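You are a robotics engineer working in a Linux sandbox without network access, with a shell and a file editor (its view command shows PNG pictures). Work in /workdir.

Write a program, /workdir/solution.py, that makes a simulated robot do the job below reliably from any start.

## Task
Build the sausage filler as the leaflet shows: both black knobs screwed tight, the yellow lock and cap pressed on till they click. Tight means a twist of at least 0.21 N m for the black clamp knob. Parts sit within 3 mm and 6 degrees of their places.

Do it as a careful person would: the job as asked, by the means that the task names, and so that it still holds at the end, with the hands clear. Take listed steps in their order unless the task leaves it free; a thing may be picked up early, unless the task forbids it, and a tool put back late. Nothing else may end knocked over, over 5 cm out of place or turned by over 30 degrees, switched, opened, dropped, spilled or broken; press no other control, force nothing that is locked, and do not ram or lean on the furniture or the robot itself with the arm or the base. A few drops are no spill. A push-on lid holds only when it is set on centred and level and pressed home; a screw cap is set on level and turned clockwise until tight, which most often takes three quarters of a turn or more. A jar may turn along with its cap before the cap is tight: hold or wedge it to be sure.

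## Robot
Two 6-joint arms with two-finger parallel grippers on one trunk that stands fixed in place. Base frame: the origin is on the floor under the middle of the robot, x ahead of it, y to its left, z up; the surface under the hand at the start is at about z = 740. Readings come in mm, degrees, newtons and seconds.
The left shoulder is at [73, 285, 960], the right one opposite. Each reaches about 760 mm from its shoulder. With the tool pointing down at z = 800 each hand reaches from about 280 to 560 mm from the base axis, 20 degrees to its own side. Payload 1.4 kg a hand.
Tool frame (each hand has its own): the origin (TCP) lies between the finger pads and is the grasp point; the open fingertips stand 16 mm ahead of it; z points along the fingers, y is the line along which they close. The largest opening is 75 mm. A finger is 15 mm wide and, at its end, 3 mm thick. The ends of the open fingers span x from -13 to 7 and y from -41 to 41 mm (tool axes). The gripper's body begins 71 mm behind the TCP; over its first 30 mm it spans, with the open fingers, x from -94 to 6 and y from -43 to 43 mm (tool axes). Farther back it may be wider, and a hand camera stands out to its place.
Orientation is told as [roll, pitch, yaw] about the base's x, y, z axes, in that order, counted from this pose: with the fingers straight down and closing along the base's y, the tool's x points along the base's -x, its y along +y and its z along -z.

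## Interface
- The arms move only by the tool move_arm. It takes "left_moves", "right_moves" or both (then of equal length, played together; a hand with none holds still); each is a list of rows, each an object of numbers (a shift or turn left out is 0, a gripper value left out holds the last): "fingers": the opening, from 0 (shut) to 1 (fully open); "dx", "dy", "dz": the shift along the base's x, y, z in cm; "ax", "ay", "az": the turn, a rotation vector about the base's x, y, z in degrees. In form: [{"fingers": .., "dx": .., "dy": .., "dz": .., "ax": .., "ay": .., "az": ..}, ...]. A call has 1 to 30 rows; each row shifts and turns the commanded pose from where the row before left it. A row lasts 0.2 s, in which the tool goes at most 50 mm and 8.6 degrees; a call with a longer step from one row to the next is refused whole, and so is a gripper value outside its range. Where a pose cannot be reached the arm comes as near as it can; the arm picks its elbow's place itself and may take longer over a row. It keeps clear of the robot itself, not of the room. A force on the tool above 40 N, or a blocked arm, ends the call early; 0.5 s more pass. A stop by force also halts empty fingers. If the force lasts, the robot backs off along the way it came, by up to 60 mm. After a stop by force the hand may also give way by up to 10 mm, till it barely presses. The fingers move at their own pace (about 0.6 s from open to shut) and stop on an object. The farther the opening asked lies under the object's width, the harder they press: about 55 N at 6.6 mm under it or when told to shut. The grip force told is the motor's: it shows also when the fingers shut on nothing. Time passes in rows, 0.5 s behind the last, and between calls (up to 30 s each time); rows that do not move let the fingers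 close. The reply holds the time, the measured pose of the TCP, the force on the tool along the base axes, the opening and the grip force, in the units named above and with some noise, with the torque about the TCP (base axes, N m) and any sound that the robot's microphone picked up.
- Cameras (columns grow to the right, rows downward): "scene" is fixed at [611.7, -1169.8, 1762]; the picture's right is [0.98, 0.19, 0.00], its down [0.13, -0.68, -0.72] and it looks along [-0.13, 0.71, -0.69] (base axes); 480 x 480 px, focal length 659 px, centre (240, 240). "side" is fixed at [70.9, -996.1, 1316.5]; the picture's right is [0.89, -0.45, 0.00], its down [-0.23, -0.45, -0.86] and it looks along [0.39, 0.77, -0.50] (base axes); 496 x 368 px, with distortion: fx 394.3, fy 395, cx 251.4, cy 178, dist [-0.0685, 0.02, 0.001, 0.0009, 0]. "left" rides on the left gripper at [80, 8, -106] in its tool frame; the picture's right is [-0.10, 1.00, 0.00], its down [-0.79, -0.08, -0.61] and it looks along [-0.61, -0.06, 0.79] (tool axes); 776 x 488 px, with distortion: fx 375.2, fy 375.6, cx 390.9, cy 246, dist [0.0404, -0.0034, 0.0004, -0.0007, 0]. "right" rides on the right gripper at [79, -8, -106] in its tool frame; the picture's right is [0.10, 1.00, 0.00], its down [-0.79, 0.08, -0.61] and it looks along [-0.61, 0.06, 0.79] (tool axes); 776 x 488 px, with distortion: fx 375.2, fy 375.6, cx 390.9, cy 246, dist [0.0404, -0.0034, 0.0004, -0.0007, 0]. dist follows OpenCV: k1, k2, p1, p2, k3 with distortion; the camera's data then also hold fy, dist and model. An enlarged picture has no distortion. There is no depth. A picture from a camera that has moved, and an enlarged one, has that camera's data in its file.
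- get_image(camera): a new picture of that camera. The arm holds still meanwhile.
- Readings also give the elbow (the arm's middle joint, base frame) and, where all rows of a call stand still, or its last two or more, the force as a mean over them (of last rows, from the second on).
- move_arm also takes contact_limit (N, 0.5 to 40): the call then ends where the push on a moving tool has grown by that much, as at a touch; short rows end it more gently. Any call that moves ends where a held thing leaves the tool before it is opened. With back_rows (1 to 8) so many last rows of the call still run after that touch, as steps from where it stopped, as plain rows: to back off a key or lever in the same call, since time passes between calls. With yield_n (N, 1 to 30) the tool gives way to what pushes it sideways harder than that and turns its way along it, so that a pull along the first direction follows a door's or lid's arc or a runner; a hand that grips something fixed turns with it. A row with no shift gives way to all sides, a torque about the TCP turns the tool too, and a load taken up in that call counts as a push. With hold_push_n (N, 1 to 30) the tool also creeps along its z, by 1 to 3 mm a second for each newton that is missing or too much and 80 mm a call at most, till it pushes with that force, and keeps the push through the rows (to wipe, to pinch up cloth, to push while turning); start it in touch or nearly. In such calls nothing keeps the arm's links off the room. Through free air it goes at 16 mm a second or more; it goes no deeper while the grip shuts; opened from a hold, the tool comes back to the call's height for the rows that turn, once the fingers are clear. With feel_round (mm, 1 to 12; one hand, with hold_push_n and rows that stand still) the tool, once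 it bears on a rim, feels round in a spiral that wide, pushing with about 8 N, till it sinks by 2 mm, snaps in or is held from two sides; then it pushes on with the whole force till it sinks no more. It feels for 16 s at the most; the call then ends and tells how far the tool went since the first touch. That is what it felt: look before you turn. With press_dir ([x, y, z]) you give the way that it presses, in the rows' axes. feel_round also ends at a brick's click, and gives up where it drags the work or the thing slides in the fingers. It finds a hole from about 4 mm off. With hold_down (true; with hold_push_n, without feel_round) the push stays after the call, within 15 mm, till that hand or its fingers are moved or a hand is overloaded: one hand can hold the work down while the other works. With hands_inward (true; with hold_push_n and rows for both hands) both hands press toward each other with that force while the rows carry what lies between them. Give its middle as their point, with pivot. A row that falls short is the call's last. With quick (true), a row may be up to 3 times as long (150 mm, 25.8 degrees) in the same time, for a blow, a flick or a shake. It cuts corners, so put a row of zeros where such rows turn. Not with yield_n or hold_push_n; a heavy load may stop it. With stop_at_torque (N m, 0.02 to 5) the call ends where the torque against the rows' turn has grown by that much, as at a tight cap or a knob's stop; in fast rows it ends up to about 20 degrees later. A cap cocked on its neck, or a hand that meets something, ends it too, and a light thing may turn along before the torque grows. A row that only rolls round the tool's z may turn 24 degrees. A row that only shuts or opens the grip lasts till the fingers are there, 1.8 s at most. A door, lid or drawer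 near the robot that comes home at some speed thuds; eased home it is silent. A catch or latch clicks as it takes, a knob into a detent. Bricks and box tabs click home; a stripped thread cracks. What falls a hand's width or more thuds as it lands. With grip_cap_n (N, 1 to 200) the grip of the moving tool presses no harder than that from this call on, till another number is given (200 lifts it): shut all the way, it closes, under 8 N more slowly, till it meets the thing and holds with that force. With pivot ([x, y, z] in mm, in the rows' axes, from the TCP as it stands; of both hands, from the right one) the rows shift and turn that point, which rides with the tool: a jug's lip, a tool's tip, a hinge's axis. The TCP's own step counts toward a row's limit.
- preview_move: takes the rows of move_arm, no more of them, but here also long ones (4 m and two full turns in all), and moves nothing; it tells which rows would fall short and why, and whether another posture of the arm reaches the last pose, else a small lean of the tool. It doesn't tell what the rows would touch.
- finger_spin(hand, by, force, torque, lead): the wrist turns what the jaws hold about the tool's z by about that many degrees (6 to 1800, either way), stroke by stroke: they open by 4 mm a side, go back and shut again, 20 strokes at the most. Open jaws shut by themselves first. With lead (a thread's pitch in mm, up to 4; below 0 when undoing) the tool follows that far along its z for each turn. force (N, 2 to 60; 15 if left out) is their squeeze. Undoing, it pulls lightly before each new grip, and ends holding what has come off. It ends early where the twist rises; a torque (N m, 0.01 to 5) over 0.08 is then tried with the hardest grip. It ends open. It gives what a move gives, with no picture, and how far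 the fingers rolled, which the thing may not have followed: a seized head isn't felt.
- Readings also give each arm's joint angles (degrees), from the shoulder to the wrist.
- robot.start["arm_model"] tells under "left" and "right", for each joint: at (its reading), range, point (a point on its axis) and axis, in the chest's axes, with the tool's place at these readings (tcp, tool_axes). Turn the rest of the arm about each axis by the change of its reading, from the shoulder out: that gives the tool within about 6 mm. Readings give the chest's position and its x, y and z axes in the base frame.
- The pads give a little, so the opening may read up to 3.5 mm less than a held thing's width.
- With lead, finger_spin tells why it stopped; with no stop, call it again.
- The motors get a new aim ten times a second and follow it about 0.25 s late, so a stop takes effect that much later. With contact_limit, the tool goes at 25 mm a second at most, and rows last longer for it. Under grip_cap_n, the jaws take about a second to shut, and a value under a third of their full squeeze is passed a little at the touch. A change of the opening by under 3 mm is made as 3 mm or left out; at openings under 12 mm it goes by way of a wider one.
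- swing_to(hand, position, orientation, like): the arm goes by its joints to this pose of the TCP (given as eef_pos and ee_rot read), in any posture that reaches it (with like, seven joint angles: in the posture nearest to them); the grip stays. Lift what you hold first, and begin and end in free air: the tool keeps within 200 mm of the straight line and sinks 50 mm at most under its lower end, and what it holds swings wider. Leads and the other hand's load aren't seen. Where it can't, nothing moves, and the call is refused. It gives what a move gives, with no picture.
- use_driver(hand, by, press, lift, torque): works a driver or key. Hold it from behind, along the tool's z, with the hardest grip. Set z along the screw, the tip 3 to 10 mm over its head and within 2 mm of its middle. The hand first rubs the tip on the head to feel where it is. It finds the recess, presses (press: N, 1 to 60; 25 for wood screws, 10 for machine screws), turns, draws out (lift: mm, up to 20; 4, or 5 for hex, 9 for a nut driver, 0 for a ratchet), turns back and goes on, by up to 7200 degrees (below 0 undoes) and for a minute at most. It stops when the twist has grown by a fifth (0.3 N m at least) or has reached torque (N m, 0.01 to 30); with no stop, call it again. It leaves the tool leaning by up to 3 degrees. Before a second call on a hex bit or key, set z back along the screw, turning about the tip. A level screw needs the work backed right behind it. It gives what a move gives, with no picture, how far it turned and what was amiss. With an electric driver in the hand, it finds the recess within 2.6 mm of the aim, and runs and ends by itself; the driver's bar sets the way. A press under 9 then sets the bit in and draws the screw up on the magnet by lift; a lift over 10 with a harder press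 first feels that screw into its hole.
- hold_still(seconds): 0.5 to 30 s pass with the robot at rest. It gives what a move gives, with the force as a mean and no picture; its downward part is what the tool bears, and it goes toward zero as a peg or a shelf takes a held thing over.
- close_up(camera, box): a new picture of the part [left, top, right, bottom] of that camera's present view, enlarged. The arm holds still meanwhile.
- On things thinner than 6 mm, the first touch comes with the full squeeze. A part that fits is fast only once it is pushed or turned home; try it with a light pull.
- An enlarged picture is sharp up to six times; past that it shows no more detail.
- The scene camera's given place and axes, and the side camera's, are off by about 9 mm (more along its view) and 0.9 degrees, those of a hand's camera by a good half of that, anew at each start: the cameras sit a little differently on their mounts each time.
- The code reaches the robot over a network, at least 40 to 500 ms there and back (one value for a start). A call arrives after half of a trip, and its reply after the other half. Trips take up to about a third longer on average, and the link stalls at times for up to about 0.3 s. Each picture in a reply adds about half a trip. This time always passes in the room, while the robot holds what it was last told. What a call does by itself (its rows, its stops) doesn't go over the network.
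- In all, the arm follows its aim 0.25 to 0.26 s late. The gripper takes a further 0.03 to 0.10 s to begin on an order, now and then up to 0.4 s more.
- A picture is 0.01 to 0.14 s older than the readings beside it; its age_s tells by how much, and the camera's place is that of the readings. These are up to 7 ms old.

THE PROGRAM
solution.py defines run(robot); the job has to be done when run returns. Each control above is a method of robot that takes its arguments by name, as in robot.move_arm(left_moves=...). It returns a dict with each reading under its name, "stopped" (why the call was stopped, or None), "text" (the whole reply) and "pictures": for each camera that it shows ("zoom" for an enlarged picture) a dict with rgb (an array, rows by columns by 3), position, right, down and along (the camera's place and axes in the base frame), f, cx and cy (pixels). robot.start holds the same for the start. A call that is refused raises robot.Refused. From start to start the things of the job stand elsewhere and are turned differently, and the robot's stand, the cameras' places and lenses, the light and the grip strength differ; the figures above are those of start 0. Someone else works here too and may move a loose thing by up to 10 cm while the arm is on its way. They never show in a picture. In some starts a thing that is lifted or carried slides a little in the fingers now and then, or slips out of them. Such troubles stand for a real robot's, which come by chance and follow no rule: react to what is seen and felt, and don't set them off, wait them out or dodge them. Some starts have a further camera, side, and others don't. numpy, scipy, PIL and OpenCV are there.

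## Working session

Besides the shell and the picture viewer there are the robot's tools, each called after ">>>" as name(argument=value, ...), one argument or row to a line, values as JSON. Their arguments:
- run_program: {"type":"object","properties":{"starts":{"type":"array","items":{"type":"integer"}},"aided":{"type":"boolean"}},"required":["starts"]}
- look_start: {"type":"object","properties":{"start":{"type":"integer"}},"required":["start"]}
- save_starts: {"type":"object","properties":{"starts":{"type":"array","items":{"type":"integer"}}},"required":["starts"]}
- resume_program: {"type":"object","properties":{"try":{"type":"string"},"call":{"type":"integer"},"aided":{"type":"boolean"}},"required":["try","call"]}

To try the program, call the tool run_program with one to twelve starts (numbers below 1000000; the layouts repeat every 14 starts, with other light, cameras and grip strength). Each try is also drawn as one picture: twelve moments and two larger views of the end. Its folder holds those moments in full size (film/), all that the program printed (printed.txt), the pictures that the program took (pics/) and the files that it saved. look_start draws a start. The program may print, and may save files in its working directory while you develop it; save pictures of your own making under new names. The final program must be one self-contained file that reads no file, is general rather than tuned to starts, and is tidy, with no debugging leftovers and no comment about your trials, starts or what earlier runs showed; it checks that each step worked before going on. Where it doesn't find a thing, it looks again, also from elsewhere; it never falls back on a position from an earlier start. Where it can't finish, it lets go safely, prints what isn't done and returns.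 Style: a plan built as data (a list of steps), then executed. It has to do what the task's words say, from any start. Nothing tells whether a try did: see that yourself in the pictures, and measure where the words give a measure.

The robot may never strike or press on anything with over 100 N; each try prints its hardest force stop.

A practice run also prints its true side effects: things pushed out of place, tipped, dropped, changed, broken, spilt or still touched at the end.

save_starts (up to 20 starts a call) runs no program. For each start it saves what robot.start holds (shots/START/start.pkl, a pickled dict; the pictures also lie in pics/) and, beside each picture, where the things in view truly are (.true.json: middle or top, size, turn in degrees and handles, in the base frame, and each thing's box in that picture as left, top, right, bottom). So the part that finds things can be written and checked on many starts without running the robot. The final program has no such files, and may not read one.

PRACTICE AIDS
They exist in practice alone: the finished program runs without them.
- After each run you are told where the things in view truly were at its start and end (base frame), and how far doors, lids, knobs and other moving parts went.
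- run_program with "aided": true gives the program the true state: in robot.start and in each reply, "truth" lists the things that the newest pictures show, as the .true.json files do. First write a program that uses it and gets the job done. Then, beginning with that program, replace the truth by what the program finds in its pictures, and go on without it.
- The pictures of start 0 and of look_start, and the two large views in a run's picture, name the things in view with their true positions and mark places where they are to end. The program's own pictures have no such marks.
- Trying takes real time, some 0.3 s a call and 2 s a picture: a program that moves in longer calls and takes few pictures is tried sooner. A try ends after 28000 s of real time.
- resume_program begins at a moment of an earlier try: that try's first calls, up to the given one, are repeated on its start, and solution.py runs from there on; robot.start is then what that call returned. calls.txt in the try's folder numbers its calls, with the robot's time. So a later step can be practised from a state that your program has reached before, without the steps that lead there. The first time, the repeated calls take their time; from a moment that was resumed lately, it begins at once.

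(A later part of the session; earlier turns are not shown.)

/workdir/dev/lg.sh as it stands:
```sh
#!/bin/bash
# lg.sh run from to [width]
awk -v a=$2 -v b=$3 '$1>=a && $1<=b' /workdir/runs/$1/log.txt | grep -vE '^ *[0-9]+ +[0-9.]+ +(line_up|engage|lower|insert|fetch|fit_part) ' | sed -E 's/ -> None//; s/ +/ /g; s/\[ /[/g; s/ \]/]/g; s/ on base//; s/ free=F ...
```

>>> run_program(
  starts=[42,44,45,54,43,46,48,50,51,52,53,55],
  aided=true,
)

```text
start 42: the program ran to its end; ended at 1963 s after 964 calls; force stops 0; side effects: none; picture: runs/046_start42/film.png
truly, at the start (base frame, mm): sausage filler base middle [525.0, -126.0, 841.0], turned -24.0 degrees; filling nozzle middle [523.0, 26.0, 753.0], turned -100.0 degrees; blue sealing ring middle [420.0, 264.0, 756.0], turned -80.0 degrees; filler barrel middle [641.0, 125.0, 795.0], turned 160.0 degrees; piston middle [631.0, 299.0, 829.0], turned 65.0 degrees; red bridge middle [580.0, -393.0, 761.0], turned -79.0 degrees; nylon washer middle [453.0, -368.0, 742.0], turned 61.0 degrees; nylon washer middle [318.0, -423.0, 742.0], turned 117.0 degrees; hand wheel middle [402.0, -561.0, 747.0], turned 2.0 degrees; yellow nozzle lock middle [297.0, -84.0, 746.0], turned 175.0 degrees; black clamp knob middle [373.0, -207.0, 748.0], turned 1.0 degrees; black clamp knob middle [638.0, -260.0, 748.0], turned -173.0 degrees; yellow spindle cap middle [344.0, -153.0, 748.0], turned -119.0 degrees; nozzle rest middle [430.0, 70.0, 748.0], turned -90.0 degrees; lock rest middle [390.0, 160.0, 746.0], turned -90.0 degrees; washer rest middle [390.0, -290.0, 747.0], turned -90.0 degrees
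truly, at the end (base frame, mm): sausage filler base middle [384.0, -71.0, 841.0], turned -37.0 degrees; filling nozzle middle [325.0, -147.0, 773.0], turned -37.0 degrees; blue sealing ring middle [386.0, -66.0, 797.0], turned -145.0 degrees; filler barrel middle [387.0, -66.0, 854.0], turned 124.0 degrees; piston middle [386.0, -67.0, 888.0], turned 54.0 degrees; red bridge middle [387.0, -67.0, 914.0], turned -37.0 degrees; nylon washer middle [444.0, -110.0, 921.0], turned 90.0 degrees; nylon washer middle [330.0, -23.0, 921.0], turned -162.0 degrees; hand wheel middle [387.0, -66.0, 959.0], turned 53.0 degrees; yellow nozzle lock middle [351.0, -114.0, 807.0], turned 143.0 degrees; black clamp knob middle [444.0, -110.0, 932.0], turned 0.0 degrees; black clamp knob middle [329.0, -23.0, 932.0], turned -154.0 degrees; yellow spindle cap middle [386.0, -67.0, 975.0], turned -116.0 degrees; washer rest middle [390.0, -290.0, 747.0], turned -90.0 degrees; seal board middle [425.0, 272.0, 747.0], turned -80.0 degrees; lock rest middle [390.0, 160.0, 746.0], turned -90.0 degrees
calls 964 clock 1963 cpu 190

start 44: the program ran to its end; ended at 1190 s after 610 calls; force stops 0; side effects: none; picture: runs/046_start44/film.png
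truly, at the start (base frame, mm): sausage filler base middle [399.0, -200.0, 841.0], turned 6.0 degrees; filling nozzle middle [223.0, -71.0, 753.0], turned -180.0 degrees; blue sealing ring middle [434.0, 220.0, 756.0], turned -61.0 degrees; filler barrel middle [675.0, -46.0, 795.0], turned 122.0 degrees; piston middle [571.0, 132.0, 829.0], turned 86.0 degrees; red bridge middle [438.0, -487.0, 761.0], turned -120.0 degrees; nylon washer middle [456.0, -364.0, 742.0], turned -70.0 degrees; nylon washer middle [222.0, -260.0, 742.0], turned -176.0 degrees; hand wheel middle [297.0, -608.0, 747.0], turned 117.0 degrees; yellow nozzle lock middle [379.0, 97.0, 746.0], turned 86.0 degrees; black clamp knob middle [209.0, -207.0, 748.0], turned -174.0 degrees; black clamp knob middle [561.0, -263.0, 748.0], turned -161.0 degrees; yellow spindle cap middle [526.0, -366.0, 748.0], turned -60.0 degrees; lock rest middle [290.0, 60.0, 746.0], turned -90.0 degrees; washer rest middle [290.0, -390.0, 747.0], turned -90.0 degrees; nozzle rest middle [330.0, -30.0, 748.0], turned -90.0 degrees
truly, at the end (base frame, mm): sausage filler base middle [400.0, -200.0, 841.0], turned 7.0 degrees; filling nozzle middle [413.0, -296.0, 773.0], turned 7.0 degrees; blue sealing ring middle [400.0, -195.0, 797.0], turned -95.0 degrees; filler barrel middle [400.0, -195.0, 854.0], turned 138.0 degrees; piston middle [400.0, -195.0, 888.0], turned 101.0 degrees; red bridge middle [400.0, -195.0, 914.0], turned -173.0 degrees; nylon washer middle [472.0, -186.0, 921.0], turned -46.0 degrees; nylon washer middle [211.0, -358.0, 742.0], turned 178.0 degrees; hand wheel middle [297.0, -608.0, 747.0], turned 117.0 degrees; yellow nozzle lock middle [407.0, -253.0, 807.0], turned -173.0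 degrees; black clamp knob middle [209.0, -207.0, 748.0], turned -174.0 degrees; black clamp knob middle [561.0, -263.0, 748.0], turned -161.0 degrees; yellow spindle cap middle [526.0, -366.0, 748.0], turned -60.0 degrees; washer rest middle [290.0, -390.0, 747.0], turned -90.0 degrees; nozzle rest middle [330.0, -30.0, 748.0], turned -90.0 degrees; bridge rest middle [438.0, -487.0, 748.0], turned -120.0 degrees
498 the left hand meets something.
567 the washer cannot be made out over the base.
610 the washer is not where it was.
FAILED fit part (washer)
calls 610 clock 1190 cpu 198

start 45: the program ran to its end; ended at 1814 s after 920 calls; force stops 0; side effects: none; picture: runs/046_start45/film.png
truly, at the start (base frame, mm): sausage filler base middle [385.0, -169.0, 841.0], turned -104.0 degrees; filling nozzle middle [314.0, 267.0, 753.0], turned -23.0 degrees; blue sealing ring middle [416.0, 243.0, 756.0], turned -92.0 degrees; filler barrel middle [506.0, 56.0, 795.0], turned -116.0 degrees; piston middle [601.0, -206.0, 829.0], turned -39.0 degrees; red bridge middle [531.0, -411.0, 761.0], turned -95.0 degrees; nylon washer middle [261.0, -321.0, 742.0], turned -47.0 degrees; nylon washer middle [352.0, -494.0, 742.0], turned -95.0 degrees; hand wheel middle [475.0, -564.0, 747.0], turned 86.0 degrees; yellow nozzle lock middle [644.0, 170.0, 746.0], turned -9.0 degrees; black clamp knob middle [257.0, -181.0, 748.0], turned -107.0 degrees; black clamp knob middle [636.0, -338.0, 748.0], turned -21.0 degrees; yellow spindle cap middle [355.0, -419.0, 748.0], turned 120.0 degrees; washer rest middle [340.0, -340.0, 747.0], turned -90.0 degrees; seal board middle [416.0, 243.0, 747.0], turned -92.0 degrees; bridge rest middle [531.0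, -411.0, 748.0], turned -95.0 degrees
truly, at the end (base frame, mm): sausage filler base middle [421.0, -181.0, 841.0], turned -90.0 degrees; filling nozzle middle [324.0, -181.0, 773.0], turned -90.0 degrees; blue sealing ring middle [426.0, -181.0, 797.0], turned -139.0 degrees; filler barrel middle [426.0, -182.0, 854.0], turned -150.0 degrees; piston middle [426.0, -181.0, 888.0], turned -90.0 degrees; red bridge middle [425.0, -181.0, 914.0], turned 90.0 degrees; nylon washer middle [426.0, -109.0, 921.0], turned 54.0 degrees; nylon washer middle [426.0, -253.0, 921.0], turned -68.0 degrees; hand wheel middle [426.0, -181.0, 959.0], turned 90.0 degrees; yellow nozzle lock middle [367.0, -181.0, 807.0], turned 90.0 degrees; black clamp knob middle [426.0, -253.0, 932.0], turned -164.0 degrees; black clamp knob middle [426.0, -109.0, 932.0], turned -13.0 degrees; yellow spindle cap middle [426.0, -181.0, 975.0], turned 149.0 degrees; washer rest middle [340.0, -340.0, 747.0], turned -90.0 degrees; seal board middle [416.0, 243.0, 747.0], turned -92.0 degrees; bridge rest middle [531.0, -411.0, 748.0], turned -95.0 degrees
calls 920 clock 1814 cpu 209

start 54: the program ran to its end; ended at 2789 s after 1111 calls; force stops 0; side effects: none; picture: runs/046_start54/film.png
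truly, at the start (base frame, mm): sausage filler base middle [515.0, -150.0, 841.0], turned -90.0 degrees; filling nozzle middle [713.0, -99.0, 753.0], turned 99.0 degrees; blue sealing ring middle [414.0, 255.0, 756.0], turned -68.0 degrees; filler barrel middle [363.0, -158.0, 795.0], turned -177.0 degrees; piston middle [597.0, 29.0, 829.0], turned 157.0 degrees; red bridge middle [564.0, -402.0, 761.0], turned -86.0 degrees; nylon washer middle [348.0, -46.0, 742.0], turned 108.0 degrees; nylon washer middle [327.0, -505.0, 742.0], turned 58.0 degrees; hand wheel middle [363.0, -552.0, 747.0], turned 58.0 degrees; yellow nozzle lock middle [685.0, 146.0, 746.0], turned -19.0 degrees; black clamp knob middle [451.0, -312.0, 748.0], turned -161.0 degrees; black clamp knob middle [576.0, -595.0, 748.0], turned -179.0 degrees; yellow spindle cap middle [564.0, -283.0, 748.0], turned 61.0 degrees; lock rest middle [390.0, 110.0, 746.0], turned -90.0 degrees; nozzle rest middle [430.0, 20.0, 748.0], turned -90.0 degrees; washer rest middle [390.0, -340.0, 747.0], turned -90.0 degrees
truly, at the end (base frame, mm): sausage filler base middle [422.0, -172.0, 841.0], turned -33.0 degrees; filling nozzle middle [369.0, -253.0, 773.0], turned -33.0 degrees; blue sealing ring middle [426.0, -168.0, 797.0], turned -138.0 degrees; filler barrel middle [426.0, -168.0, 854.0], turned -154.0 degrees; piston middle [425.0, -168.0, 888.0], turned 147.0 degrees; red bridge middle [425.0, -167.0, 914.0], turned -33.0 degrees; nylon washer middle [366.0, -128.0, 921.0], turned 103.0 degrees; nylon washer middle [486.0, -207.0, 921.0], turned 125.0 degrees; hand wheel middle [426.0, -168.0, 959.0], turned 146.0 degrees; yellow nozzle lock middle [393.0, -217.0, 807.0], turned 147.0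 degrees; black clamp knob middle [485.0, -207.0, 932.0], turned -174.0 degrees; black clamp knob middle [365.0, -128.0, 932.0], turned -149.0 degrees; yellow spindle cap middle [425.0, -168.0, 975.0], turned 75.0 degrees; washer rest middle [390.0, -340.0, 747.0], turned -90.0 degrees; seal board middle [420.0, 259.0, 747.0], turned -69.0 degrees
calls 1110 clock 2789 cpu 226

start 43: the program ran to its end; ended at 2504 s after 1212 calls; force stops 0; side effects: none; picture: runs/046_start43/film.png
truly, at the start (base frame, mm): sausage filler base middle [628.0, 18.0, 841.0], turned 117.0 degrees; filling nozzle middle [362.0, 250.0, 753.0], turned -151.0 degrees; blue sealing ring middle [472.0, 436.0, 756.0], turned -92.0 degrees; filler barrel middle [711.0, 269.0, 795.0], turned -87.0 degrees; piston middle [603.0, 468.0, 829.0], turned 171.0 degrees; red bridge middle [690.0, -201.0, 761.0], turned -94.0 degrees; nylon washer middle [390.0, -120.0, 742.0], turned 51.0 degrees; nylon washer middle [349.0, -279.0, 742.0], turned -119.0 degrees; hand wheel middle [462.0, -336.0, 747.0], turned -156.0 degrees; yellow nozzle lock middle [385.0, 143.0, 746.0], turned 2.0 degrees; black clamp knob middle [409.0, -39.0, 748.0], turned -16.0 degrees; black clamp knob middle [517.0, -130.0, 748.0], turned 10.0 degrees; yellow spindle cap middle [524.0, -224.0, 748.0], turned -111.0 degrees; nozzle rest middle [480.0, 220.0, 748.0], turned -90.0 degrees; lock rest middle [440.0, 310.0, 746.0], turned -90.0 degrees; washer rest middle [440.0, -140.0, 747.0], turned -90.0 degrees
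truly, at the end (base frame, mm): sausage filler base middle [396.0, 73.0, 841.0], turned 95.0 degrees; filling nozzle middle [493.0, 81.0, 773.0], turned 95.0 degrees; blue sealing ring middle [392.0, 73.0, 797.0], turned -155.0 degrees; filler barrel middle [392.0, 73.0, 854.0], turned -106.0 degrees; piston middle [392.0, 73.0, 888.0], turned 87.0 degrees; red bridge middle [391.0, 72.0, 914.0], turned -85.0 degrees; nylon washer middle [386.0, 144.0, 921.0], turned 79.0 degrees; nylon washer middle [398.0, 1.0, 921.0], turned -77.0 degrees; hand wheel middle [392.0, 72.0, 959.0], turned -90.0 degrees; yellow nozzle lock middle [450.0, 77.0, 807.0], turned 95.0 degrees; black clamp knob middle [385.0, 144.0, 932.0], turned -23.0 degrees; black clamp knob middle [398.0, 1.0, 932.0], turned 19.0 degrees; yellow spindle cap middle [392.0, 73.0, 975.0], turned -74.0 degrees; seal board middle [475.0, 433.0, 747.0], turned -90.0 degrees; lock rest middle [440.0, 310.0, 746.0], turned -90.0 degrees
953 the hand wheel is not where it was.
calls 1212 clock 2504 cpu 325

start 46: the program ran to its end; ended at 2383 s after 1177 calls; force stops 0; side effects: none; picture: runs/046_start46/film.png
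truly, at the start (base frame, mm): sausage filler base middle [633.0, 46.0, 841.0], turned -81.0 degrees; filling nozzle middle [372.0, 139.0, 753.0], turned 28.0 degrees; blue sealing ring middle [429.0, 407.0, 756.0], turned -89.0 degrees; filler barrel middle [629.0, 332.0, 795.0], turned 14.0 degrees; piston middle [695.0, 490.0, 829.0], turned 23.0 degrees; red bridge middle [631.0, -174.0, 761.0], turned -72.0 degrees; nylon washer middle [369.0, -46.0, 742.0], turned -31.0 degrees; nylon washer middle [420.0, 37.0, 742.0], turned -162.0 degrees; hand wheel middle [414.0, -331.0, 747.0], turned 141.0 degrees; yellow nozzle lock middle [480.0, 20.0, 746.0], turned 71.0 degrees; black clamp knob middle [465.0, 103.0, 748.0], turned 175.0 degrees; black clamp knob middle [501.0, -204.0, 748.0], turned 2.0 degrees; yellow spindle cap middle [422.0, -45.0, 748.0], turned -37.0 degrees; nozzle rest middle [480.0, 220.0, 748.0], turned -90.0 degrees; lock rest middle [440.0, 310.0, 746.0], turned -90.0 degrees; washer rest middle [440.0, -140.0, 747.0], turned -90.0 degrees
truly, at the end (base frame, mm): sausage filler base middle [347.0, 29.0, 841.0], turned -25.0 degrees; filling nozzle middle [306.0, -58.0, 773.0], turned -25.0 degrees; blue sealing ring middle [348.0, 34.0, 797.0], turned -174.0 degrees; filler barrel middle [349.0, 34.0, 854.0], turned -42.0 degrees; piston middle [350.0, 33.0, 888.0], turned -24.0 degrees; red bridge middle [350.0, 34.0, 914.0], turned -25.0 degrees; nylon washer middle [285.0, 65.0, 921.0], turned -1.0 degrees; nylon washer middle [414.0, 3.0, 921.0], turned -170.0 degrees; hand wheel middle [350.0, 33.0, 959.0], turned -114.0 degrees; yellow nozzle lock middle [324.0, -19.0, 807.0], turned 155.0 degrees; black clamp knob middle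 [414.0, 4.0, 932.0], turned 154.0 degrees; black clamp knob middle [284.0, 64.0, 932.0], turned 44.0 degrees; yellow spindle cap middle [350.0, 33.0, 975.0], turned -18.0 degrees; seal board middle [428.0, 415.0, 747.0], turned -89.0 degrees; lock rest middle [440.0, 310.0, 746.0], turned -90.0 degrees; nozzle rest middle [479.0, 223.0, 748.0], turned -87.0 degrees
527 the red bridge cannot be made out over the base.
calls 1177 clock 2383 cpu 264

start 48: the program ran to its end; ended at 3326 s after 1533 calls; force stops 0; side effects: none; picture: runs/046_start48/film.png
truly, at the start (base frame, mm): sausage filler base middle [577.0, -36.0, 841.0], turned 105.0 degrees; filling nozzle middle [304.0, -78.0, 753.0], turned 175.0 degrees; blue sealing ring middle [344.0, 358.0, 756.0], turned -107.0 degrees; filler barrel middle [586.0, 172.0, 795.0], turned -57.0 degrees; piston middle [529.0, 322.0, 829.0], turned -133.0 degrees; red bridge middle [572.0, -250.0, 761.0], turned -103.0 degrees; nylon washer middle [320.0, 13.0, 746.0], turned 7.0 degrees; nylon washer middle [440.0, -92.0, 742.0], turned -21.0 degrees; hand wheel middle [369.0, -391.0, 747.0], turned -180.0 degrees; yellow nozzle lock middle [423.0, 220.0, 746.0], turned -128.0 degrees; black clamp knob middle [478.0, -283.0, 748.0], turned 123.0 degrees; black clamp knob middle [417.0, -40.0, 748.0], turned -69.0 degrees; yellow spindle cap middle [515.0, -463.0, 748.0], turned -138.0 degrees; lock rest middle [340.0, 210.0, 746.0], turned -90.0 degrees; nozzle rest middle [329.0, 45.0, 748.0], turned -107.0 degrees; washer rest middle [340.0, -240.0, 747.0], turned -90.0 degrees
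truly, at the end (base frame, mm): sausage filler base middle [416.0, -100.0, 841.0], turned 16.0 degrees; filling nozzle middle [443.0, -193.0, 773.0], turned 16.0 degrees; blue sealing ring middle [415.0, -94.0, 797.0], turned -136.0 degrees; filler barrel middle [414.0, -95.0, 854.0], turned -82.0 degrees; piston middle [414.0, -95.0, 888.0], turned -164.0 degrees; red bridge middle [414.0, -95.0, 914.0], turned -164.0 degrees; nylon washer middle [346.0, -115.0, 921.0], turned -24.0 degrees; nylon washer middle [483.0, -75.0, 921.0], turned -40.0 degrees; hand wheel middle [414.0, -95.0, 959.0], turned -163.0 degrees; yellow nozzle lock middle [431.0, -152.0, 807.0], turned 16.0 degrees; black clamp knob middle [346.0, -115.0, 932.0], turned 145.0 degrees; black clamp knob middle [484.0, -75.0, 932.0], turned -79.0 degrees; yellow spindle cap middle [414.0, -95.0, 975.0], turned -91.0 degrees; seal board middle [344.0, 365.0, 747.0], turned -108.0 degrees; washer rest middle [340.0, -240.0, 747.0], turned -90.0 degrees; lock rest middle [340.0, 210.0, 746.0], turned -90.0 degrees
1391 the hand wheel does not sit well.
calls 1533 clock 3326 cpu 390

start 50: the program ran to its end; ended at 2497 s after 1192 calls; force stops 0; side effects: none; picture: runs/046_start50/film.png
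truly, at the start (base frame, mm): sausage filler base middle [532.0, -52.0, 841.0], turned 114.0 degrees; filling nozzle middle [357.0, -88.0, 753.0], turned 135.0 degrees; blue sealing ring middle [363.0, 319.0, 756.0], turned -94.0 degrees; filler barrel middle [723.0, 117.0, 795.0], turned 129.0 degrees; piston middle [525.0, 323.0, 829.0], turned -74.0 degrees; red bridge middle [503.0, -338.0, 761.0], turned -93.0 degrees; nylon washer middle [280.0, -36.0, 742.0], turned -109.0 degrees; nylon washer middle [370.0, 3.0, 742.0], turned -152.0 degrees; hand wheel middle [300.0, -469.0, 747.0], turned -148.0 degrees; yellow nozzle lock middle [236.0, -105.0, 746.0], turned -86.0 degrees; black clamp knob middle [248.0, -207.0, 748.0], turned 2.0 degrees; black clamp knob middle [387.0, -373.0, 748.0], turned -171.0 degrees; yellow spindle cap middle [599.0, -259.0, 748.0], turned -20.0 degrees; washer rest middle [340.0, -240.0, 747.0], turned -90.0 degrees; nozzle rest middle [380.0, 120.0, 748.0], turned -90.0 degrees; lock rest middle [340.0, 210.0, 746.0], turned -90.0 degrees
truly, at the end (base frame, mm): sausage filler base middle [395.0, -74.0, 841.0], turned 38.0 degrees; filling nozzle middle [455.0, -150.0, 773.0], turned 38.0 degrees; blue sealing ring middle [392.0, -70.0, 797.0], turned -122.0 degrees; filler barrel middle [392.0, -70.0, 854.0], turned 88.0 degrees; piston middle [391.0, -70.0, 888.0], turned -141.0 degrees; red bridge middle [391.0, -70.0, 914.0], turned 39.0 degrees; nylon washer middle [335.0, -114.0, 921.0], turned -120.0 degrees; nylon washer middle [448.0, -25.0, 921.0], turned -164.0 degrees; hand wheel middle [392.0, -69.0, 959.0], turned -51.0 degrees; yellow nozzle lock middle [428.0, -116.0, 807.0], turned 39.0 degrees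; black clamp knob middle [335.0, -114.0, 932.0], turned -59.0 degrees; black clamp knob middle [449.0, -25.0, 932.0], turned -141.0 degrees; yellow spindle cap middle [391.0, -70.0, 975.0], turned 19.0 degrees; seal board middle [369.0, 324.0, 747.0], turned -95.0 degrees; washer rest middle [340.0, -240.0, 747.0], turned -90.0 degrees; lock rest middle [340.0, 210.0, 746.0], turned -90.0 degrees
calls 1192 clock 2497 cpu 225

start 51: the program ran to its end; ended at 2680 s after 1202 calls; force stops 0; side effects: none; picture: runs/046_start51/film.png
truly, at the start (base frame, mm): sausage filler base middle [637.0, 7.0, 841.0], turned -83.0 degrees; filling nozzle middle [542.0, -178.0, 753.0], turned -54.0 degrees; blue sealing ring middle [481.0, 302.0, 756.0], turned -104.0 degrees; filler barrel middle [680.0, -190.0, 795.0], turned 45.0 degrees; piston middle [605.0, 266.0, 829.0], turned 9.0 degrees; red bridge middle [628.0, -384.0, 761.0], turned -84.0 degrees; nylon washer middle [459.0, -52.0, 742.0], turned 57.0 degrees; nylon washer middle [533.0, -257.0, 742.0], turned 20.0 degrees; hand wheel middle [437.0, -536.0, 747.0], turned -142.0 degrees; yellow nozzle lock middle [385.0, -35.0, 746.0], turned 134.0 degrees; black clamp knob middle [553.0, -338.0, 748.0], turned -172.0 degrees; black clamp knob middle [419.0, -111.0, 748.0], turned -148.0 degrees; yellow spindle cap middle [402.0, -173.0, 748.0], turned 173.0 degrees; lock rest middle [440.0, 160.0, 746.0], turned -90.0 degrees; nozzle rest middle [480.0, 70.0, 748.0], turned -90.0 degrees; washer rest middle [440.0, -290.0, 747.0], turned -90.0 degrees
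truly, at the end (base frame, mm): sausage filler base middle [402.0, -109.0, 841.0], turned 29.0 degrees; filling nozzle middle [448.0, -194.0, 773.0], turned 29.0 degrees; blue sealing ring middle [399.0, -104.0, 797.0], turned -152.0 degrees; filler barrel middle [399.0, -105.0, 854.0], turned 48.0 degrees; piston middle [400.0, -105.0, 888.0], turned -60.0 degrees; red bridge middle [400.0, -104.0, 914.0], turned 28.0 degrees; nylon washer middle [462.0, -71.0, 921.0], turned 52.0 degrees; nylon washer middle [337.0, -139.0, 921.0], turned 52.0 degrees; hand wheel middle [400.0, -105.0, 959.0], turned -60.0 degrees; yellow nozzle lock middle [428.0, -156.0, 807.0], turned -151.0 degrees; black clamp knob middle [336.0, -139.0, 932.0], turned -151.0 degrees; black clamp knob middle [463.0, -70.0, 932.0], turned -160.0 degrees; yellow spindle cap middle [400.0, -105.0, 975.0], turned -174.0 degrees; washer rest middle [440.0, -290.0, 747.0], turned -90.0 degrees; seal board middle [482.0, 310.0, 747.0], turned -104.0 degrees
calls 1202 clock 2680 cpu 242

start 52: the program ran to its end; ended at 1351 s after 701 calls; force stops 0; side effects: none; picture: runs/046_start52/film.png
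truly, at the start (base frame, mm): sausage filler base middle [514.0, -11.0, 841.0], turned 89.0 degrees; filling nozzle middle [671.0, 83.0, 753.0], turned -144.0 degrees; blue sealing ring middle [436.0, 406.0, 756.0], turned -106.0 degrees; filler barrel middle [551.0, 248.0, 795.0], turned -100.0 degrees; piston middle [756.0, 229.0, 829.0], turned 97.0 degrees; red bridge middle [636.0, -253.0, 761.0], turned -92.0 degrees; nylon washer middle [535.0, -156.0, 742.0], turned 67.0 degrees; nylon washer middle [427.0, -284.0, 742.0], turned -111.0 degrees; hand wheel middle [610.0, -418.0, 747.0], turned -68.0 degrees; yellow nozzle lock middle [560.0, 158.0, 746.0], turned 146.0 degrees; black clamp knob middle [326.0, -80.0, 748.0], turned -132.0 degrees; black clamp knob middle [391.0, -19.0, 748.0], turned 70.0 degrees; yellow spindle cap middle [387.0, 41.0, 748.0], turned 173.0 degrees; lock rest middle [390.0, 260.0, 746.0], turned -90.0 degrees; nozzle rest middle [430.0, 170.0, 748.0], turned -90.0 degrees; washer rest middle [390.0, -190.0, 747.0], turned -90.0 degrees
truly, at the end (base frame, mm): sausage filler base middle [392.0, -37.0, 841.0], turned 24.0 degrees; filling nozzle middle [431.0, -125.0, 773.0], turned 24.0 degrees; blue sealing ring middle [391.0, -32.0, 797.0], turned -141.0 degrees; filler barrel middle [389.0, -32.0, 854.0], turned -133.0 degrees; piston middle [883.0, 252.0, 764.0], turned 117.0 degrees; red bridge middle [526.0, -372.0, 745.0], turned 176.0 degrees; nylon washer middle [535.0, -156.0, 742.0], turned 67.0 degrees; nylon washer middle [427.0, -284.0, 742.0], turned -111.0 degrees; hand wheel middle [382.0, -543.0, 747.0], turned -27.0 degrees; yellow nozzle lock middle [413.0, -86.0, 807.0], turned 23.0 degrees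; black clamp knob middle [384.0, -390.0, 748.0], turned 159.0 degrees; black clamp knob middle [464.0, -223.0, 748.0], turned 41.0 degrees; yellow spindle cap middle [311.0, 128.0, 748.0], turned 172.0 degrees; seal board middle [434.0, 411.0, 747.0], turned -106.0 degrees; lock rest middle [390.0, 260.0, 746.0], turned -90.0 degrees; washer rest middle [387.0, -192.0, 747.0], turned -86.0 degrees
390 the piston has slipped from the fingers.
548 the piston is not to be seen.
701 the piston is not to be seen.
FAILED fit part (piston)
calls 701 clock 1352 cpu 251

start 53: the program ran to its end; ended at 2147 s after 1039 calls; force stops 0; side effects: none; picture: runs/046_start53/film.png
truly, at the start (base frame, mm): sausage filler base middle [414.0, -232.0, 841.0], turned -88.0 degrees; filling nozzle middle [267.0, -185.0, 753.0], turned 42.0 degrees; blue sealing ring middle [415.0, 120.0, 756.0], turned -56.0 degrees; filler barrel middle [607.0, 8.0, 795.0], turned -25.0 degrees; piston middle [462.0, -57.0, 829.0], turned 9.0 degrees; red bridge middle [426.0, -445.0, 761.0], turned -114.0 degrees; nylon washer middle [534.0, -494.0, 742.0], turned 170.0 degrees; nylon washer middle [251.0, -303.0, 742.0], turned -11.0 degrees; hand wheel middle [494.0, -610.0, 747.0], turned -102.0 degrees; yellow nozzle lock middle [219.0, 112.0, 746.0], turned -56.0 degrees; black clamp knob middle [201.0, -453.0, 748.0], turned -109.0 degrees; black clamp knob middle [600.0, -172.0, 748.0], turned -68.0 degrees; yellow spindle cap middle [344.0, -391.0, 748.0], turned 19.0 degrees; lock rest middle [290.0, 60.0, 746.0], turned -90.0 degrees; nozzle rest middle [330.0, -30.0, 748.0], turned -90.0 degrees; washer rest middle [290.0, -390.0, 747.0], turned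 -90.0 degrees
truly, at the end (base frame, mm): sausage filler base middle [435.0, -233.0, 841.0], turned -101.0 degrees; filling nozzle middle [340.0, -214.0, 773.0], turned -101.0 degrees; blue sealing ring middle [441.0, -234.0, 797.0], turned -99.0 degrees; filler barrel middle [440.0, -235.0, 854.0], turned -77.0 degrees; piston middle [440.0, -234.0, 888.0], turned -10.0 degrees; red bridge middle [439.0, -234.0, 914.0], turned -101.0 degrees; nylon washer middle [427.0, -305.0, 921.0], turned -171.0 degrees; nylon washer middle [453.0, -164.0, 921.0], turned 69.0 degrees; hand wheel middle [440.0, -234.0, 959.0], turned -100.0 degrees; yellow nozzle lock middle [382.0, -223.0, 807.0], turned 79.0 degrees; black clamp knob middle [454.0, -163.0, 932.0], turned -4.0 degrees; black clamp knob middle [426.0, -305.0, 932.0], turned -77.0 degrees; yellow spindle cap middle [440.0, -234.0, 975.0], turned 38.0 degrees; washer rest middle [290.0, -390.0, 747.0], turned -90.0 degrees; bridge rest middle [426.0, -445.0, 748.0], turned -114.0 degrees
715 the black knob is not where it was.
calls 1039 clock 2147 cpu 270

start 55: the program ran to its end; ended at 2348 s after 1215 calls; force stops 0; side effects: none; picture: runs/046_start55/film.png
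truly, at the start (base frame, mm): sausage filler base middle [562.0, -69.0, 841.0], turned 94.0 degrees; filling nozzle middle [362.0, 196.0, 753.0], turned 5.0 degrees; blue sealing ring middle [455.0, 337.0, 756.0], turned -93.0 degrees; filler barrel middle [597.0, 124.0, 795.0], turned -174.0 degrees; piston middle [661.0, 364.0, 829.0], turned -123.0 degrees; red bridge middle [612.0, -291.0, 761.0], turned -95.0 degrees; nylon washer middle [443.0, -116.0, 742.0], turned 148.0 degrees; nylon washer middle [345.0, -299.0, 742.0], turned 159.0 degrees; hand wheel middle [529.0, -462.0, 747.0], turned 54.0 degrees; yellow nozzle lock middle [554.0, 408.0, 746.0], turned 162.0 degrees; black clamp knob middle [451.0, -333.0, 748.0], turned -92.0 degrees; black clamp knob middle [382.0, -74.0, 748.0], turned -112.0 degrees; yellow spindle cap middle [370.0, -413.0, 748.0], turned -57.0 degrees; lock rest middle [440.0, 210.0, 746.0], turned -90.0 degrees; washer rest middle [440.0, -240.0, 747.0], turned -90.0 degrees; nozzle rest middle [480.0, 120.0, 748.0], turned -90.0 degrees
truly, at the end (base frame, mm): sausage filler base middle [428.0, -99.0, 841.0], turned 20.0 degrees; filling nozzle middle [461.0, -190.0, 773.0], turned 20.0 degrees; blue sealing ring middle [428.0, -94.0, 797.0], turned -115.0 degrees; filler barrel middle [427.0, -94.0, 854.0], turned 157.0 degrees; piston middle [428.0, -93.0, 888.0], turned -158.0 degrees; red bridge middle [428.0, -94.0, 914.0], turned -160.0 degrees; nylon washer middle [495.0, -70.0, 921.0], turned 147.0 degrees; nylon washer middle [359.0, -118.0, 921.0], turned -167.0 degrees; hand wheel middle [428.0, -94.0, 959.0], turned 110.0 degrees; yellow nozzle lock middle [447.0, -149.0, 807.0], turned 19.0 degrees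; black clamp knob middle [495.0, -70.0, 932.0], turned -68.0 degrees; black clamp knob middle [359.0, -118.0, 932.0], turned -127.0 degrees; yellow spindle cap middle [428.0, -93.0, 975.0], turned -11.0 degrees; seal board middle [457.0, 343.0, 747.0], turned -93.0 degrees; washer rest middle [428.0, -250.0, 747.0], turned -75.0 degrees; lock rest middle [440.0, 210.0, 746.0], turned -90.0 degrees
calls 1215 clock 2348 cpu 288
```

```bash
cd /workdir && for s in 44 52 43 46 48 53; do echo "== $s"; grep -E '!!!!' runs/046_start$s/log.txt | cut -c1-190; done; ./dev/lg.sh 046_start44 488 500 190
```

```text
== 44
 498  955.2  !!!! Setback: the left hand meets something. settle < grasp < take < fetch < bring < fit_part < do
 567 1087.5  !!!! Setback: the washer cannot be made out over the base. engage < insert < fit_part < do
 610 1189.5  !!!! Setback: the washer is not where it was. take < fetch < bring < fit_part < do
== 52
 390  765.0  !!!! Setback: the piston has slipped from the fingers. call < <genexpr> < send < follow < follow < drive < travel < bring < fit_part < do
 548 1061.8  !!!! Setback: the piston is not to be seen. uncover < fetch < bring < fit_part < do
 701 1351.5  !!!! Setback: the piston is not to be seen. uncover < fetch < bring < fit_part < do
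== 43
 953 1995.8  !!!! Setback: the hand wheel is not where it was. take < fetch < bring < fit_part < do
== 46
 527 1034.5  !!!! Setback: the red bridge cannot be made out over the base. engage < insert < fit_part < do
== 48
1391 3032.9  !!!! Setback: the hand wheel does not sit well. fit_part < do
== 53
 715 1426.5  !!!! Setback: the black knob is not where it was. take < park < fetch < bring < fit_part < do
 490 941.7 ! swing_to {'hand': 'right', 'position': [233.68612838285992, -465.47270382235536, 1030.4163019358264], 'orientation': [-2.8653418050954347, -9.787132746280564, -15.06098182500366
 490 941.7 drive right [-40 -5.1 97.4 81.7 90.5 -25] -> True q [-40 -5 98 82 90 -25] F [2 -1 -0]
 492 947.9 ! swing_to {'hand': 'left', 'position': [208.499626260254, -262.98040311555076, 790.6985579553796], 'orientation': [2.261089951248785, -48.42891817171152, -107.94216791042594], 'l
 492 947.9 drive left [69.4 52.9 80.1 5.5 64.5 -25.8] -> True q [70 53 81 5 65 -26] F [-1 3 4]
 493 947.9 sight left washer 16 -> True sup 0.94/99 err [-2 -1.5 4.8] est [-187.4 -40.8 5.7] true [-184 -42.9 2] tilt 0.0/0 yaw -105.0/-176.0
 494 950.2 glide left [221.9 -254.4 776.3] -> True miss [0.9 0.8 0.7 -0.2 -0.1 -0] F [-3 9 2]
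 495 950.2 sight left washer 5 -> True sup 0.96/97 err [-1.6 -1.1 4.7] est [-187 -40.4 5.6] true [-184 -42.9 2] tilt 0.0/0 yaw -105.0/-176.0
 495 950.2 grasp left washer  40.00
 496 952.1 settle left [222.3 -254 776.2] [0 0 0] 2.00 2 miss [-1.1 -0.1 0.4 -0.5 -0.2 -0.2] F [-2 2 -3]
 497 954.3 glide left [222.3 -254 760.2] 6 -> True miss [-3.9 1.2 -2.2 -0 0.4 -0.8] F [-0 0 3]
 498 955.2 ! move_arm {} left hand out of reach, approached as far as the arm can: row 1 (row 1: the arm would meet the robot's body; short by 10 mm and 3 degrees)
 498 955.2 !!!! Setback: the left hand meets something settle < grasp < take < fetch < bring < fit_part < do
 498 955.2 back_out
```

```bash
cd /workdir && ./dev/lg.sh 046_start52 376 391 190; grep -c . runs/046_start52/replies.txt; grep -n "^390\|^ *390 " runs/046_start52/replies.txt | cut -c1-400 | head -3
```

```text
 377 746.6 ! swing_to {'hand': 'left', 'position': [771.6933658904804, 223.92627193210177, 894.0870283648607], 'orientation': [-14.693091645945294, -69.09808106486877, 17.033681016154336], '
 377 746.6 drive left [7 64 51.8 -5.1 98.9 3.4] -> True q [7 64 51 -5 99 3] F [-6 2 2]
 379 746.6 sight_square left piston sup 0.85/41 yaw 7.5 true 7.0
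 379 746.6 sight left piston 16 -> True sup 0.85/41 err [1.8 4.1 1.1] est [442.7 93.9 89.6] true [440.7 90 89] tilt 0.0/0 yaw 7.5/97.0
 380 749.7 glide left [763.1 233.8 882.1] -> True miss [1.8 -0.5 6.1 -0 -0.8 -0] F [-3 0 3]
 382 749.7 sight_square left piston sup 0.56/43 yaw 4.8 true 7.0
 382 749.7 sight left piston 5 -> True sup 0.56/43 err [2.5 4.2 1.6] est [443.4 93.6 90.1] true [440.7 90 89] tilt 0.0/0 yaw 4.8/97.0
 382 749.7 grasp left piston  40.00
 384 754.2 settle left [763.9 233.6 882.7] [0 0 0] 2.00 2 miss [0.3 -1.6 1.5 -0.1 -0.2 -0] F [9 -1 -3]
 385 756.5 glide left [763.9 233.6 866.7] 6 -> True miss [2 -2.1 3.7 -0.2 -0.6 -0.4] F [-4 0 3]
 386 758.1 settle left [763.9 233.6 866.7] [0 0 0] 2.20 3 miss [-0.3 1.1 0.4 0.3 0.4 0] F [-1 1 3]
 389 762 sight_held left 6 -> True sup 0.70/30 open 12.2 err [0.6 3.7 7.6] tilt 5.9
 389 762 =take -> True opening 12.2
 390 765 ! move_arm {} stopped in row 6 (left hand): the held thing left the tool; the commanded pose is now the measured one
 390 765 !!!! Setback: the piston has slipped from the fingers call < <genexpr> < send < follow < follow < drive < travel < bring < fit_part < do
 390 765 back_out
9401
5709:390 move_arm {} clock: 765.0
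```

```bash
cd /workdir && sed -n 5709,5730p runs/046_start52/replies.txt | cut -c1-300; sed -n 5690,5708p runs/046_start52/replies.txt | cut -c1-200 | grep -i "left_\(eef\|ee_\|grip\|grasp\|force\)"; grep -n "^3\(8[6-9]\|9[0-4]\) " runs/046_start52/calls.txt | cut -c1-160; ls runs/046_start52/pics | awk -F_ '$1>=150 && $1<=175' | grep png | tr '\n' ' '
```

```text
390 move_arm {} clock: 765.0
left_eef_pos: [736.9, 145.4, 1014.7]
left_ee_rot: [-30.6, -77.0, 20.6]
left_force: [0.6, -0.3, 0.2]
left_ft_torque: [-0.05, 0.02, 0.0]
left_gripper_width: 0.0
left_grasp_force: 37.8
left_joint angles: [12.9, 48.2, 0.0, 62.8, -9.8, 92.2, 7.1]
left_elbow: [270.9, 251.0, 1136.2]
right_eef_pos: [229.6, -466.1, 1027.8]
right_ee_rot: [-2.9, -6.7, -17.9]
right_force: [0.2, 0.0, -0.6]
right_ft_torque: [-0.03, 0.02, -0.01]
right_gripper_width: 0.0
right_grasp_force: 38.0
right_joint angles: [-40.3, -4.5, 0.0, 97.3, 80.0, 90.1, -22.2]
right_elbow: [59.1, -298.9, 1223.1]
left joints allow a turn about the tool's z of: [120.0, -110.0]
chest position: [0.1, 0.2, 960.0]
chest axes: [[1.0, 0.0, 0.0], [0.0, 1.0, 0.0], [0.0, 0.0, 1.0]]
stopped in row 6 (left hand): the held thing left the tool; the commanded pose is now the measured one
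391 move_arm {} clock: 766.4
left_force: [-1.0, 0.0, -7.6]
left_gripper_width: 12.2
left_grasp_force: 50.7
386:386 758.1 s move_arm
387:387 759.3 s move_arm
388:388 762.0 s move_arm
389:389 762.1 s get_image
390:390 765.0 s move_arm
391:391 766.4 s move_arm
392:392 767.9 s move_arm
393:393 769.3 s move_arm
394:394 770.7 s move_arm
151_right.png 158_zoom.png 160_zoom.png 169_zoom.png 
```

View /workdir/runs/046_start52/film.png

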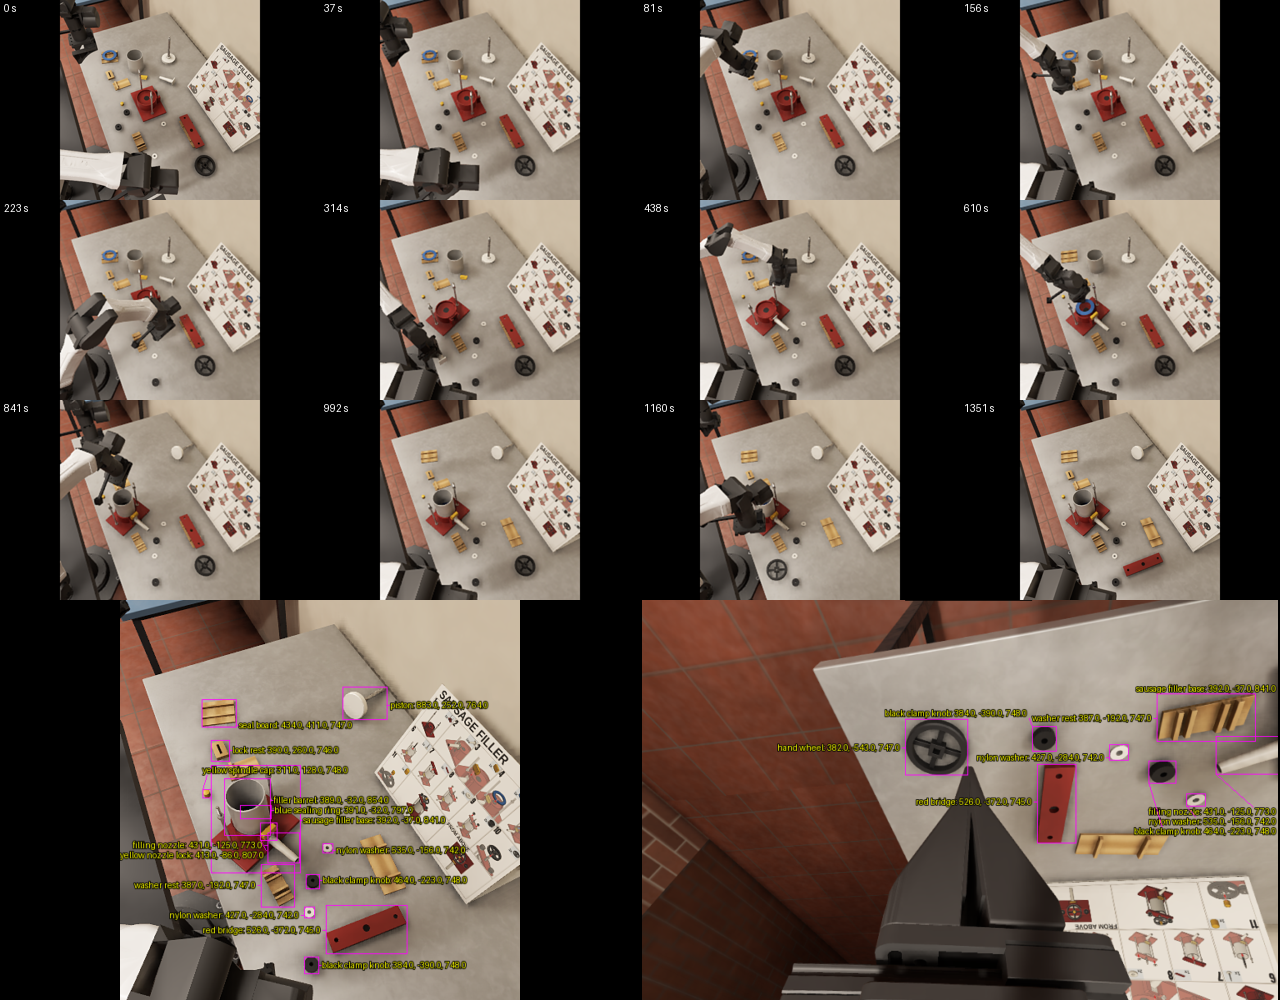

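```bash
cd /workdir && ./dev/lg.sh 046_start44 499 610 175 | grep -v "swing_to\|sight_held"
```

```text
 507 975.3 drive left [-40 -5.1 97.4 81.7 90.5 -25] -> True q [-41 -5 99 81 91 -25] F [-1 1 -2]
 509 977.6 drive right [-40 -5.1 97.4 81.7 90.5 -25] -> True q [-40 -5 97 82 91 -25] F [-0 1 3]
 509 977.6 look_round
 533 1014.5 =look_round base err [-1.3 9.4 0 0 0 -0.2] at [398.1 -185.6] yaw 7 lacks []
 533 1014.5 left_at_work fit_part washer
 533 1014.5 bring fit_part washer
 533 1014.5 uncover Kind(name='washer', shape=<<run_path>.Shape object at 0x7fe2
 533 1014.5 take washer Move(right tilt 12->12 cost 6.6)
 536 1035.2 drive right [-14.8 0 153.7 32.7 79.7 59.7] -> True q [-15 1 154 32 80 60] F [1 -1 0]
 537 1035.2 sight right washer 16 -> True sup 0.92/111 err [-3 2.1 1.4] est [-186.4 -50.4 3.4] true [-184 -42.9 2] tilt 0.0/0 yaw -75.0/-176.0
 538 1038.2 glide right [219.6 -260 774.1] -> True miss [1.2 -0.4 -0.9 0 0.1 0.3] F [-1 -2 4]
 539 1038.2 sight right washer 5 -> True sup 0.99/109 err [-2.6 1.7 0.3] est [-186.1 -50.8 2.3] true [-184 -42.9 2] tilt 0.0/0 yaw -75.0/-176.0
 539 1038.2 grasp right washer  40.00
 541 1041.5 settle right [220 -260.5 773] [0 0 0] 2.00 2 miss [1.3 -0.3 -0.3 0.5 0.2 0] F [-2 -2 2]
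 542 1044.2 glide right [220 -260.5 757] 6 -> True miss [-0.1 0.7 -0.8 0 0.2 0.1] F [0 -0 7]
 542 1044.2 settle right [220 -260.5 757] [0 0 0] 2.20 3 miss [-0.1 0.7 -0.8 0 0.2 0.1] F [0 -0 7]
 545 1048.5 =take -> True opening 22.1
 548 1062.1 drive right [36.2 8.8 99 78.6 100.4 -60.1] -> True q [36 9 99 79 100 -60] F [-4 -5 -2]
 551 1070.2 drive left [29.6 2.8 76.4 69.9 68.4 -32.3] -> True q [30 3 76 70 69 -33] F [-6 2 -5]
 551 1070.2 watch right [-72.1 0 203] 38 left
 555 1070.2 compare right washer [-72.1 0 203] -> False sup 0.39/1781 0.71/337 true [-71.6 10.8 219] relerr [-0.6 -11.3 -0.3] base [-1.3 9.4 0 -0.2] tilt 0.4/1 yaw 89.9/-13
 556 1075.8 glide right [326.2 -192.2 964.9] 4 -> True miss [-1 -1.8 -0.5 -0.3 0.3 -0.1] F [-1 1 2]
 557 1077.5 settle right [326.1 -192.2 964.4] [-1.7 -0.1 17.9] 2.00 5 True miss [-1.3 -0.5 0.5 0.2 0.4 -0.2] F [5 4 2]
 561 1077.5 compare right washer [-72.1 0 203] None -> False sup 0.35/1755 0.73/328 true [-70.6 10.7 208] relerr [0.1 -11 -0.2] base [-1.3 9.4 0 -0.2] tilt 1.2/1 yaw 90.2/-13
 563 1087.5 drive left [40.9 -7.6 98.8 56.6 76.9 10.6] -> True q [41 -8 99 56 77 11] F [4 -1 3]
 563 1087.5 watch right [-72.1 0 203] 24 left
 567 1087.5 compare right washer [-72.1 0 203] None -> False sup 0.47/1575 0.78/312 true [-71.6 10.8 208] relerr [0.7 -11.7 -0.3] base [-1.3 9.4 0 -0.2] tilt 1.3/1 yaw 90.2/-1
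 567 1087.5 !!!! Setback: the washer cannot be made out over the base engage < insert < fit_part < do
 567 1087.5 back_out
 571 1098 lay_down Move(right tilt 12->12 cost 6.6) [2.3 0 16.6]
 573 1103.4 drive left [-40 -5.1 97.4 81.7 90.5 -25] -> True q [-40 -5 97 82 90 -25] F [-3 -3 -4]
 576 1115.6 drive right [-14.8 0 153.7 32.7 79.7 59.7] -> True q [-15 0 154 33 80 59] F [1 -1 2]
 578 1121.3 glide right [220.7 -264.8 761] -> True miss [0.1 0 0 -0 -0 0] F [0 -0 3]
 580 1125.6 let_go right  40.00 
 581 1125.6 sight right washer 16 -> True sup 0.93/111 err [-2.2 1.5 1.6] est [-186.1 -54.1 3.6] true [-184.4 -45.8 2] tilt 0.0/0 yaw -75.3/-179.0
 583 1131.2 drive right [-40 -5.1 97.4 81.7 90.5 -25] -> True q [-40 -5 97 82 91 -25] F [1 1 -3]
 583 1131.2 look_round
 606 1166.9 =look_round base err [1.5 0.2 0 0 0 -0.7] at [400.9 -194.9] yaw 6 lacks []
 606 1166.9 left_at_work fit_part washer
 606 1166.9 bring fit_part washer
 606 1166.9 uncover Kind(name='washer', shape=<<run_path>.Shape object at 0x7fe2
 606 1166.9 take washer Move(right tilt 0->0 cost 5.8)
 609 1189.5 drive right [-5 -7 157.4 30.1 90 70] -> True q [-5 -8 158 30 90 70] F [1 -2 -0]
 610 1189.5 sight right washer 16 -> False sup 0.07/108 err [10.5 92.4 -0] est [-186.1 -50.7 2] true [-206.8 -138.8 2] tilt 0.0/0 yaw -75.0/178.0
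 610 1189.5 !!!! Setback: the washer is not where it was take < fetch < bring < fit_part < do
 610 1189.5 #### FAILED fit part (washer)
 610 1189.5 #### checkpoint before step 11 cpu 198
```

```bash
cd /workdir && grep -h "=look_round" runs/04[136]*/log.txt | sed -E 's/ +/ /g' | cut -c1-120 | awk '{$1="";$2="";print}' | cut -c22-100 | column -c 200; ./dev/lg.sh 046_start46 505 527 175 | grep -v "swing_to\|sight_held"
```

```text
 508 996.8 settle right [350.6 35.9 998.7] [16.1 4 5.6] 0.60 5 True miss [-0.6 -0.6 0.5 -1.5 0.1 -0.4] F [3 10 1]
 509 999.5 dip miss [0.6 -0.8 -6.8 -1 0.5 -0.1] dq [0.11, 0.26, 0.1, -0.29, 0.01, -0.03] F [-2 -2 2]
 510 1005.9 stir right [0.6 1 169.2] offset [6.6 -1.8 68.9 -0.8 -2.1 0.5] F [-3 -6 1]
 511 1008.2 dip miss [-0.4 0.3 -6 -0.6 0.4 -0] dq [-0.03, 0.11, -0.17, 0.05, 0.11, -0.07] F [-3 -7 -1]
 512 1010.5 dip miss [0.3 -0.9 0.3 -1 -0.3 0] dq [-0.13, -1.25, 0.73, -0.97, -0.72, -0.09] F [1 10 1]
 517 1021.5 settle right [350.6 35.9 998.7] [16.1 4 5.6] 2.00 5 True miss [-0.7 -0.1 2.6 -1.1 -0.4 0] F [-3 -9 -5]
 521 1021.5 compare right red bridge [0 0 238.2] piston -> False sup 0.50/717 0.41/519 true [-19.5 3.6 244] relerr [21.2 -4.2 0.1] base [-2.5 7.4 1 -0.3] tilt 6.2/2 yaw -0.2/-
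 523 1034.5 drive left [1 -0.3 78.7 75.6 72.1 -58] -> True q [1 -0 79 75 72 -58] F [4 0 4]
 523 1034.5 watch right [0 0 238.2] 69 left
 527 1034.5 compare right red bridge [0 0 238.2] piston -> False sup 0.75/719 0.34/636 true [-19.5 3.6 244] relerr [21.7 -4.2 0.1] base [-2.5 7.4 1 -0.3] tilt 6.2/2 yaw -0.2/-
 527 1034.5 !!!! Setback: the red bridge cannot be made out over the base engage < insert < fit_part < do
 527 1034.5 back_outbash: column: command not found
```

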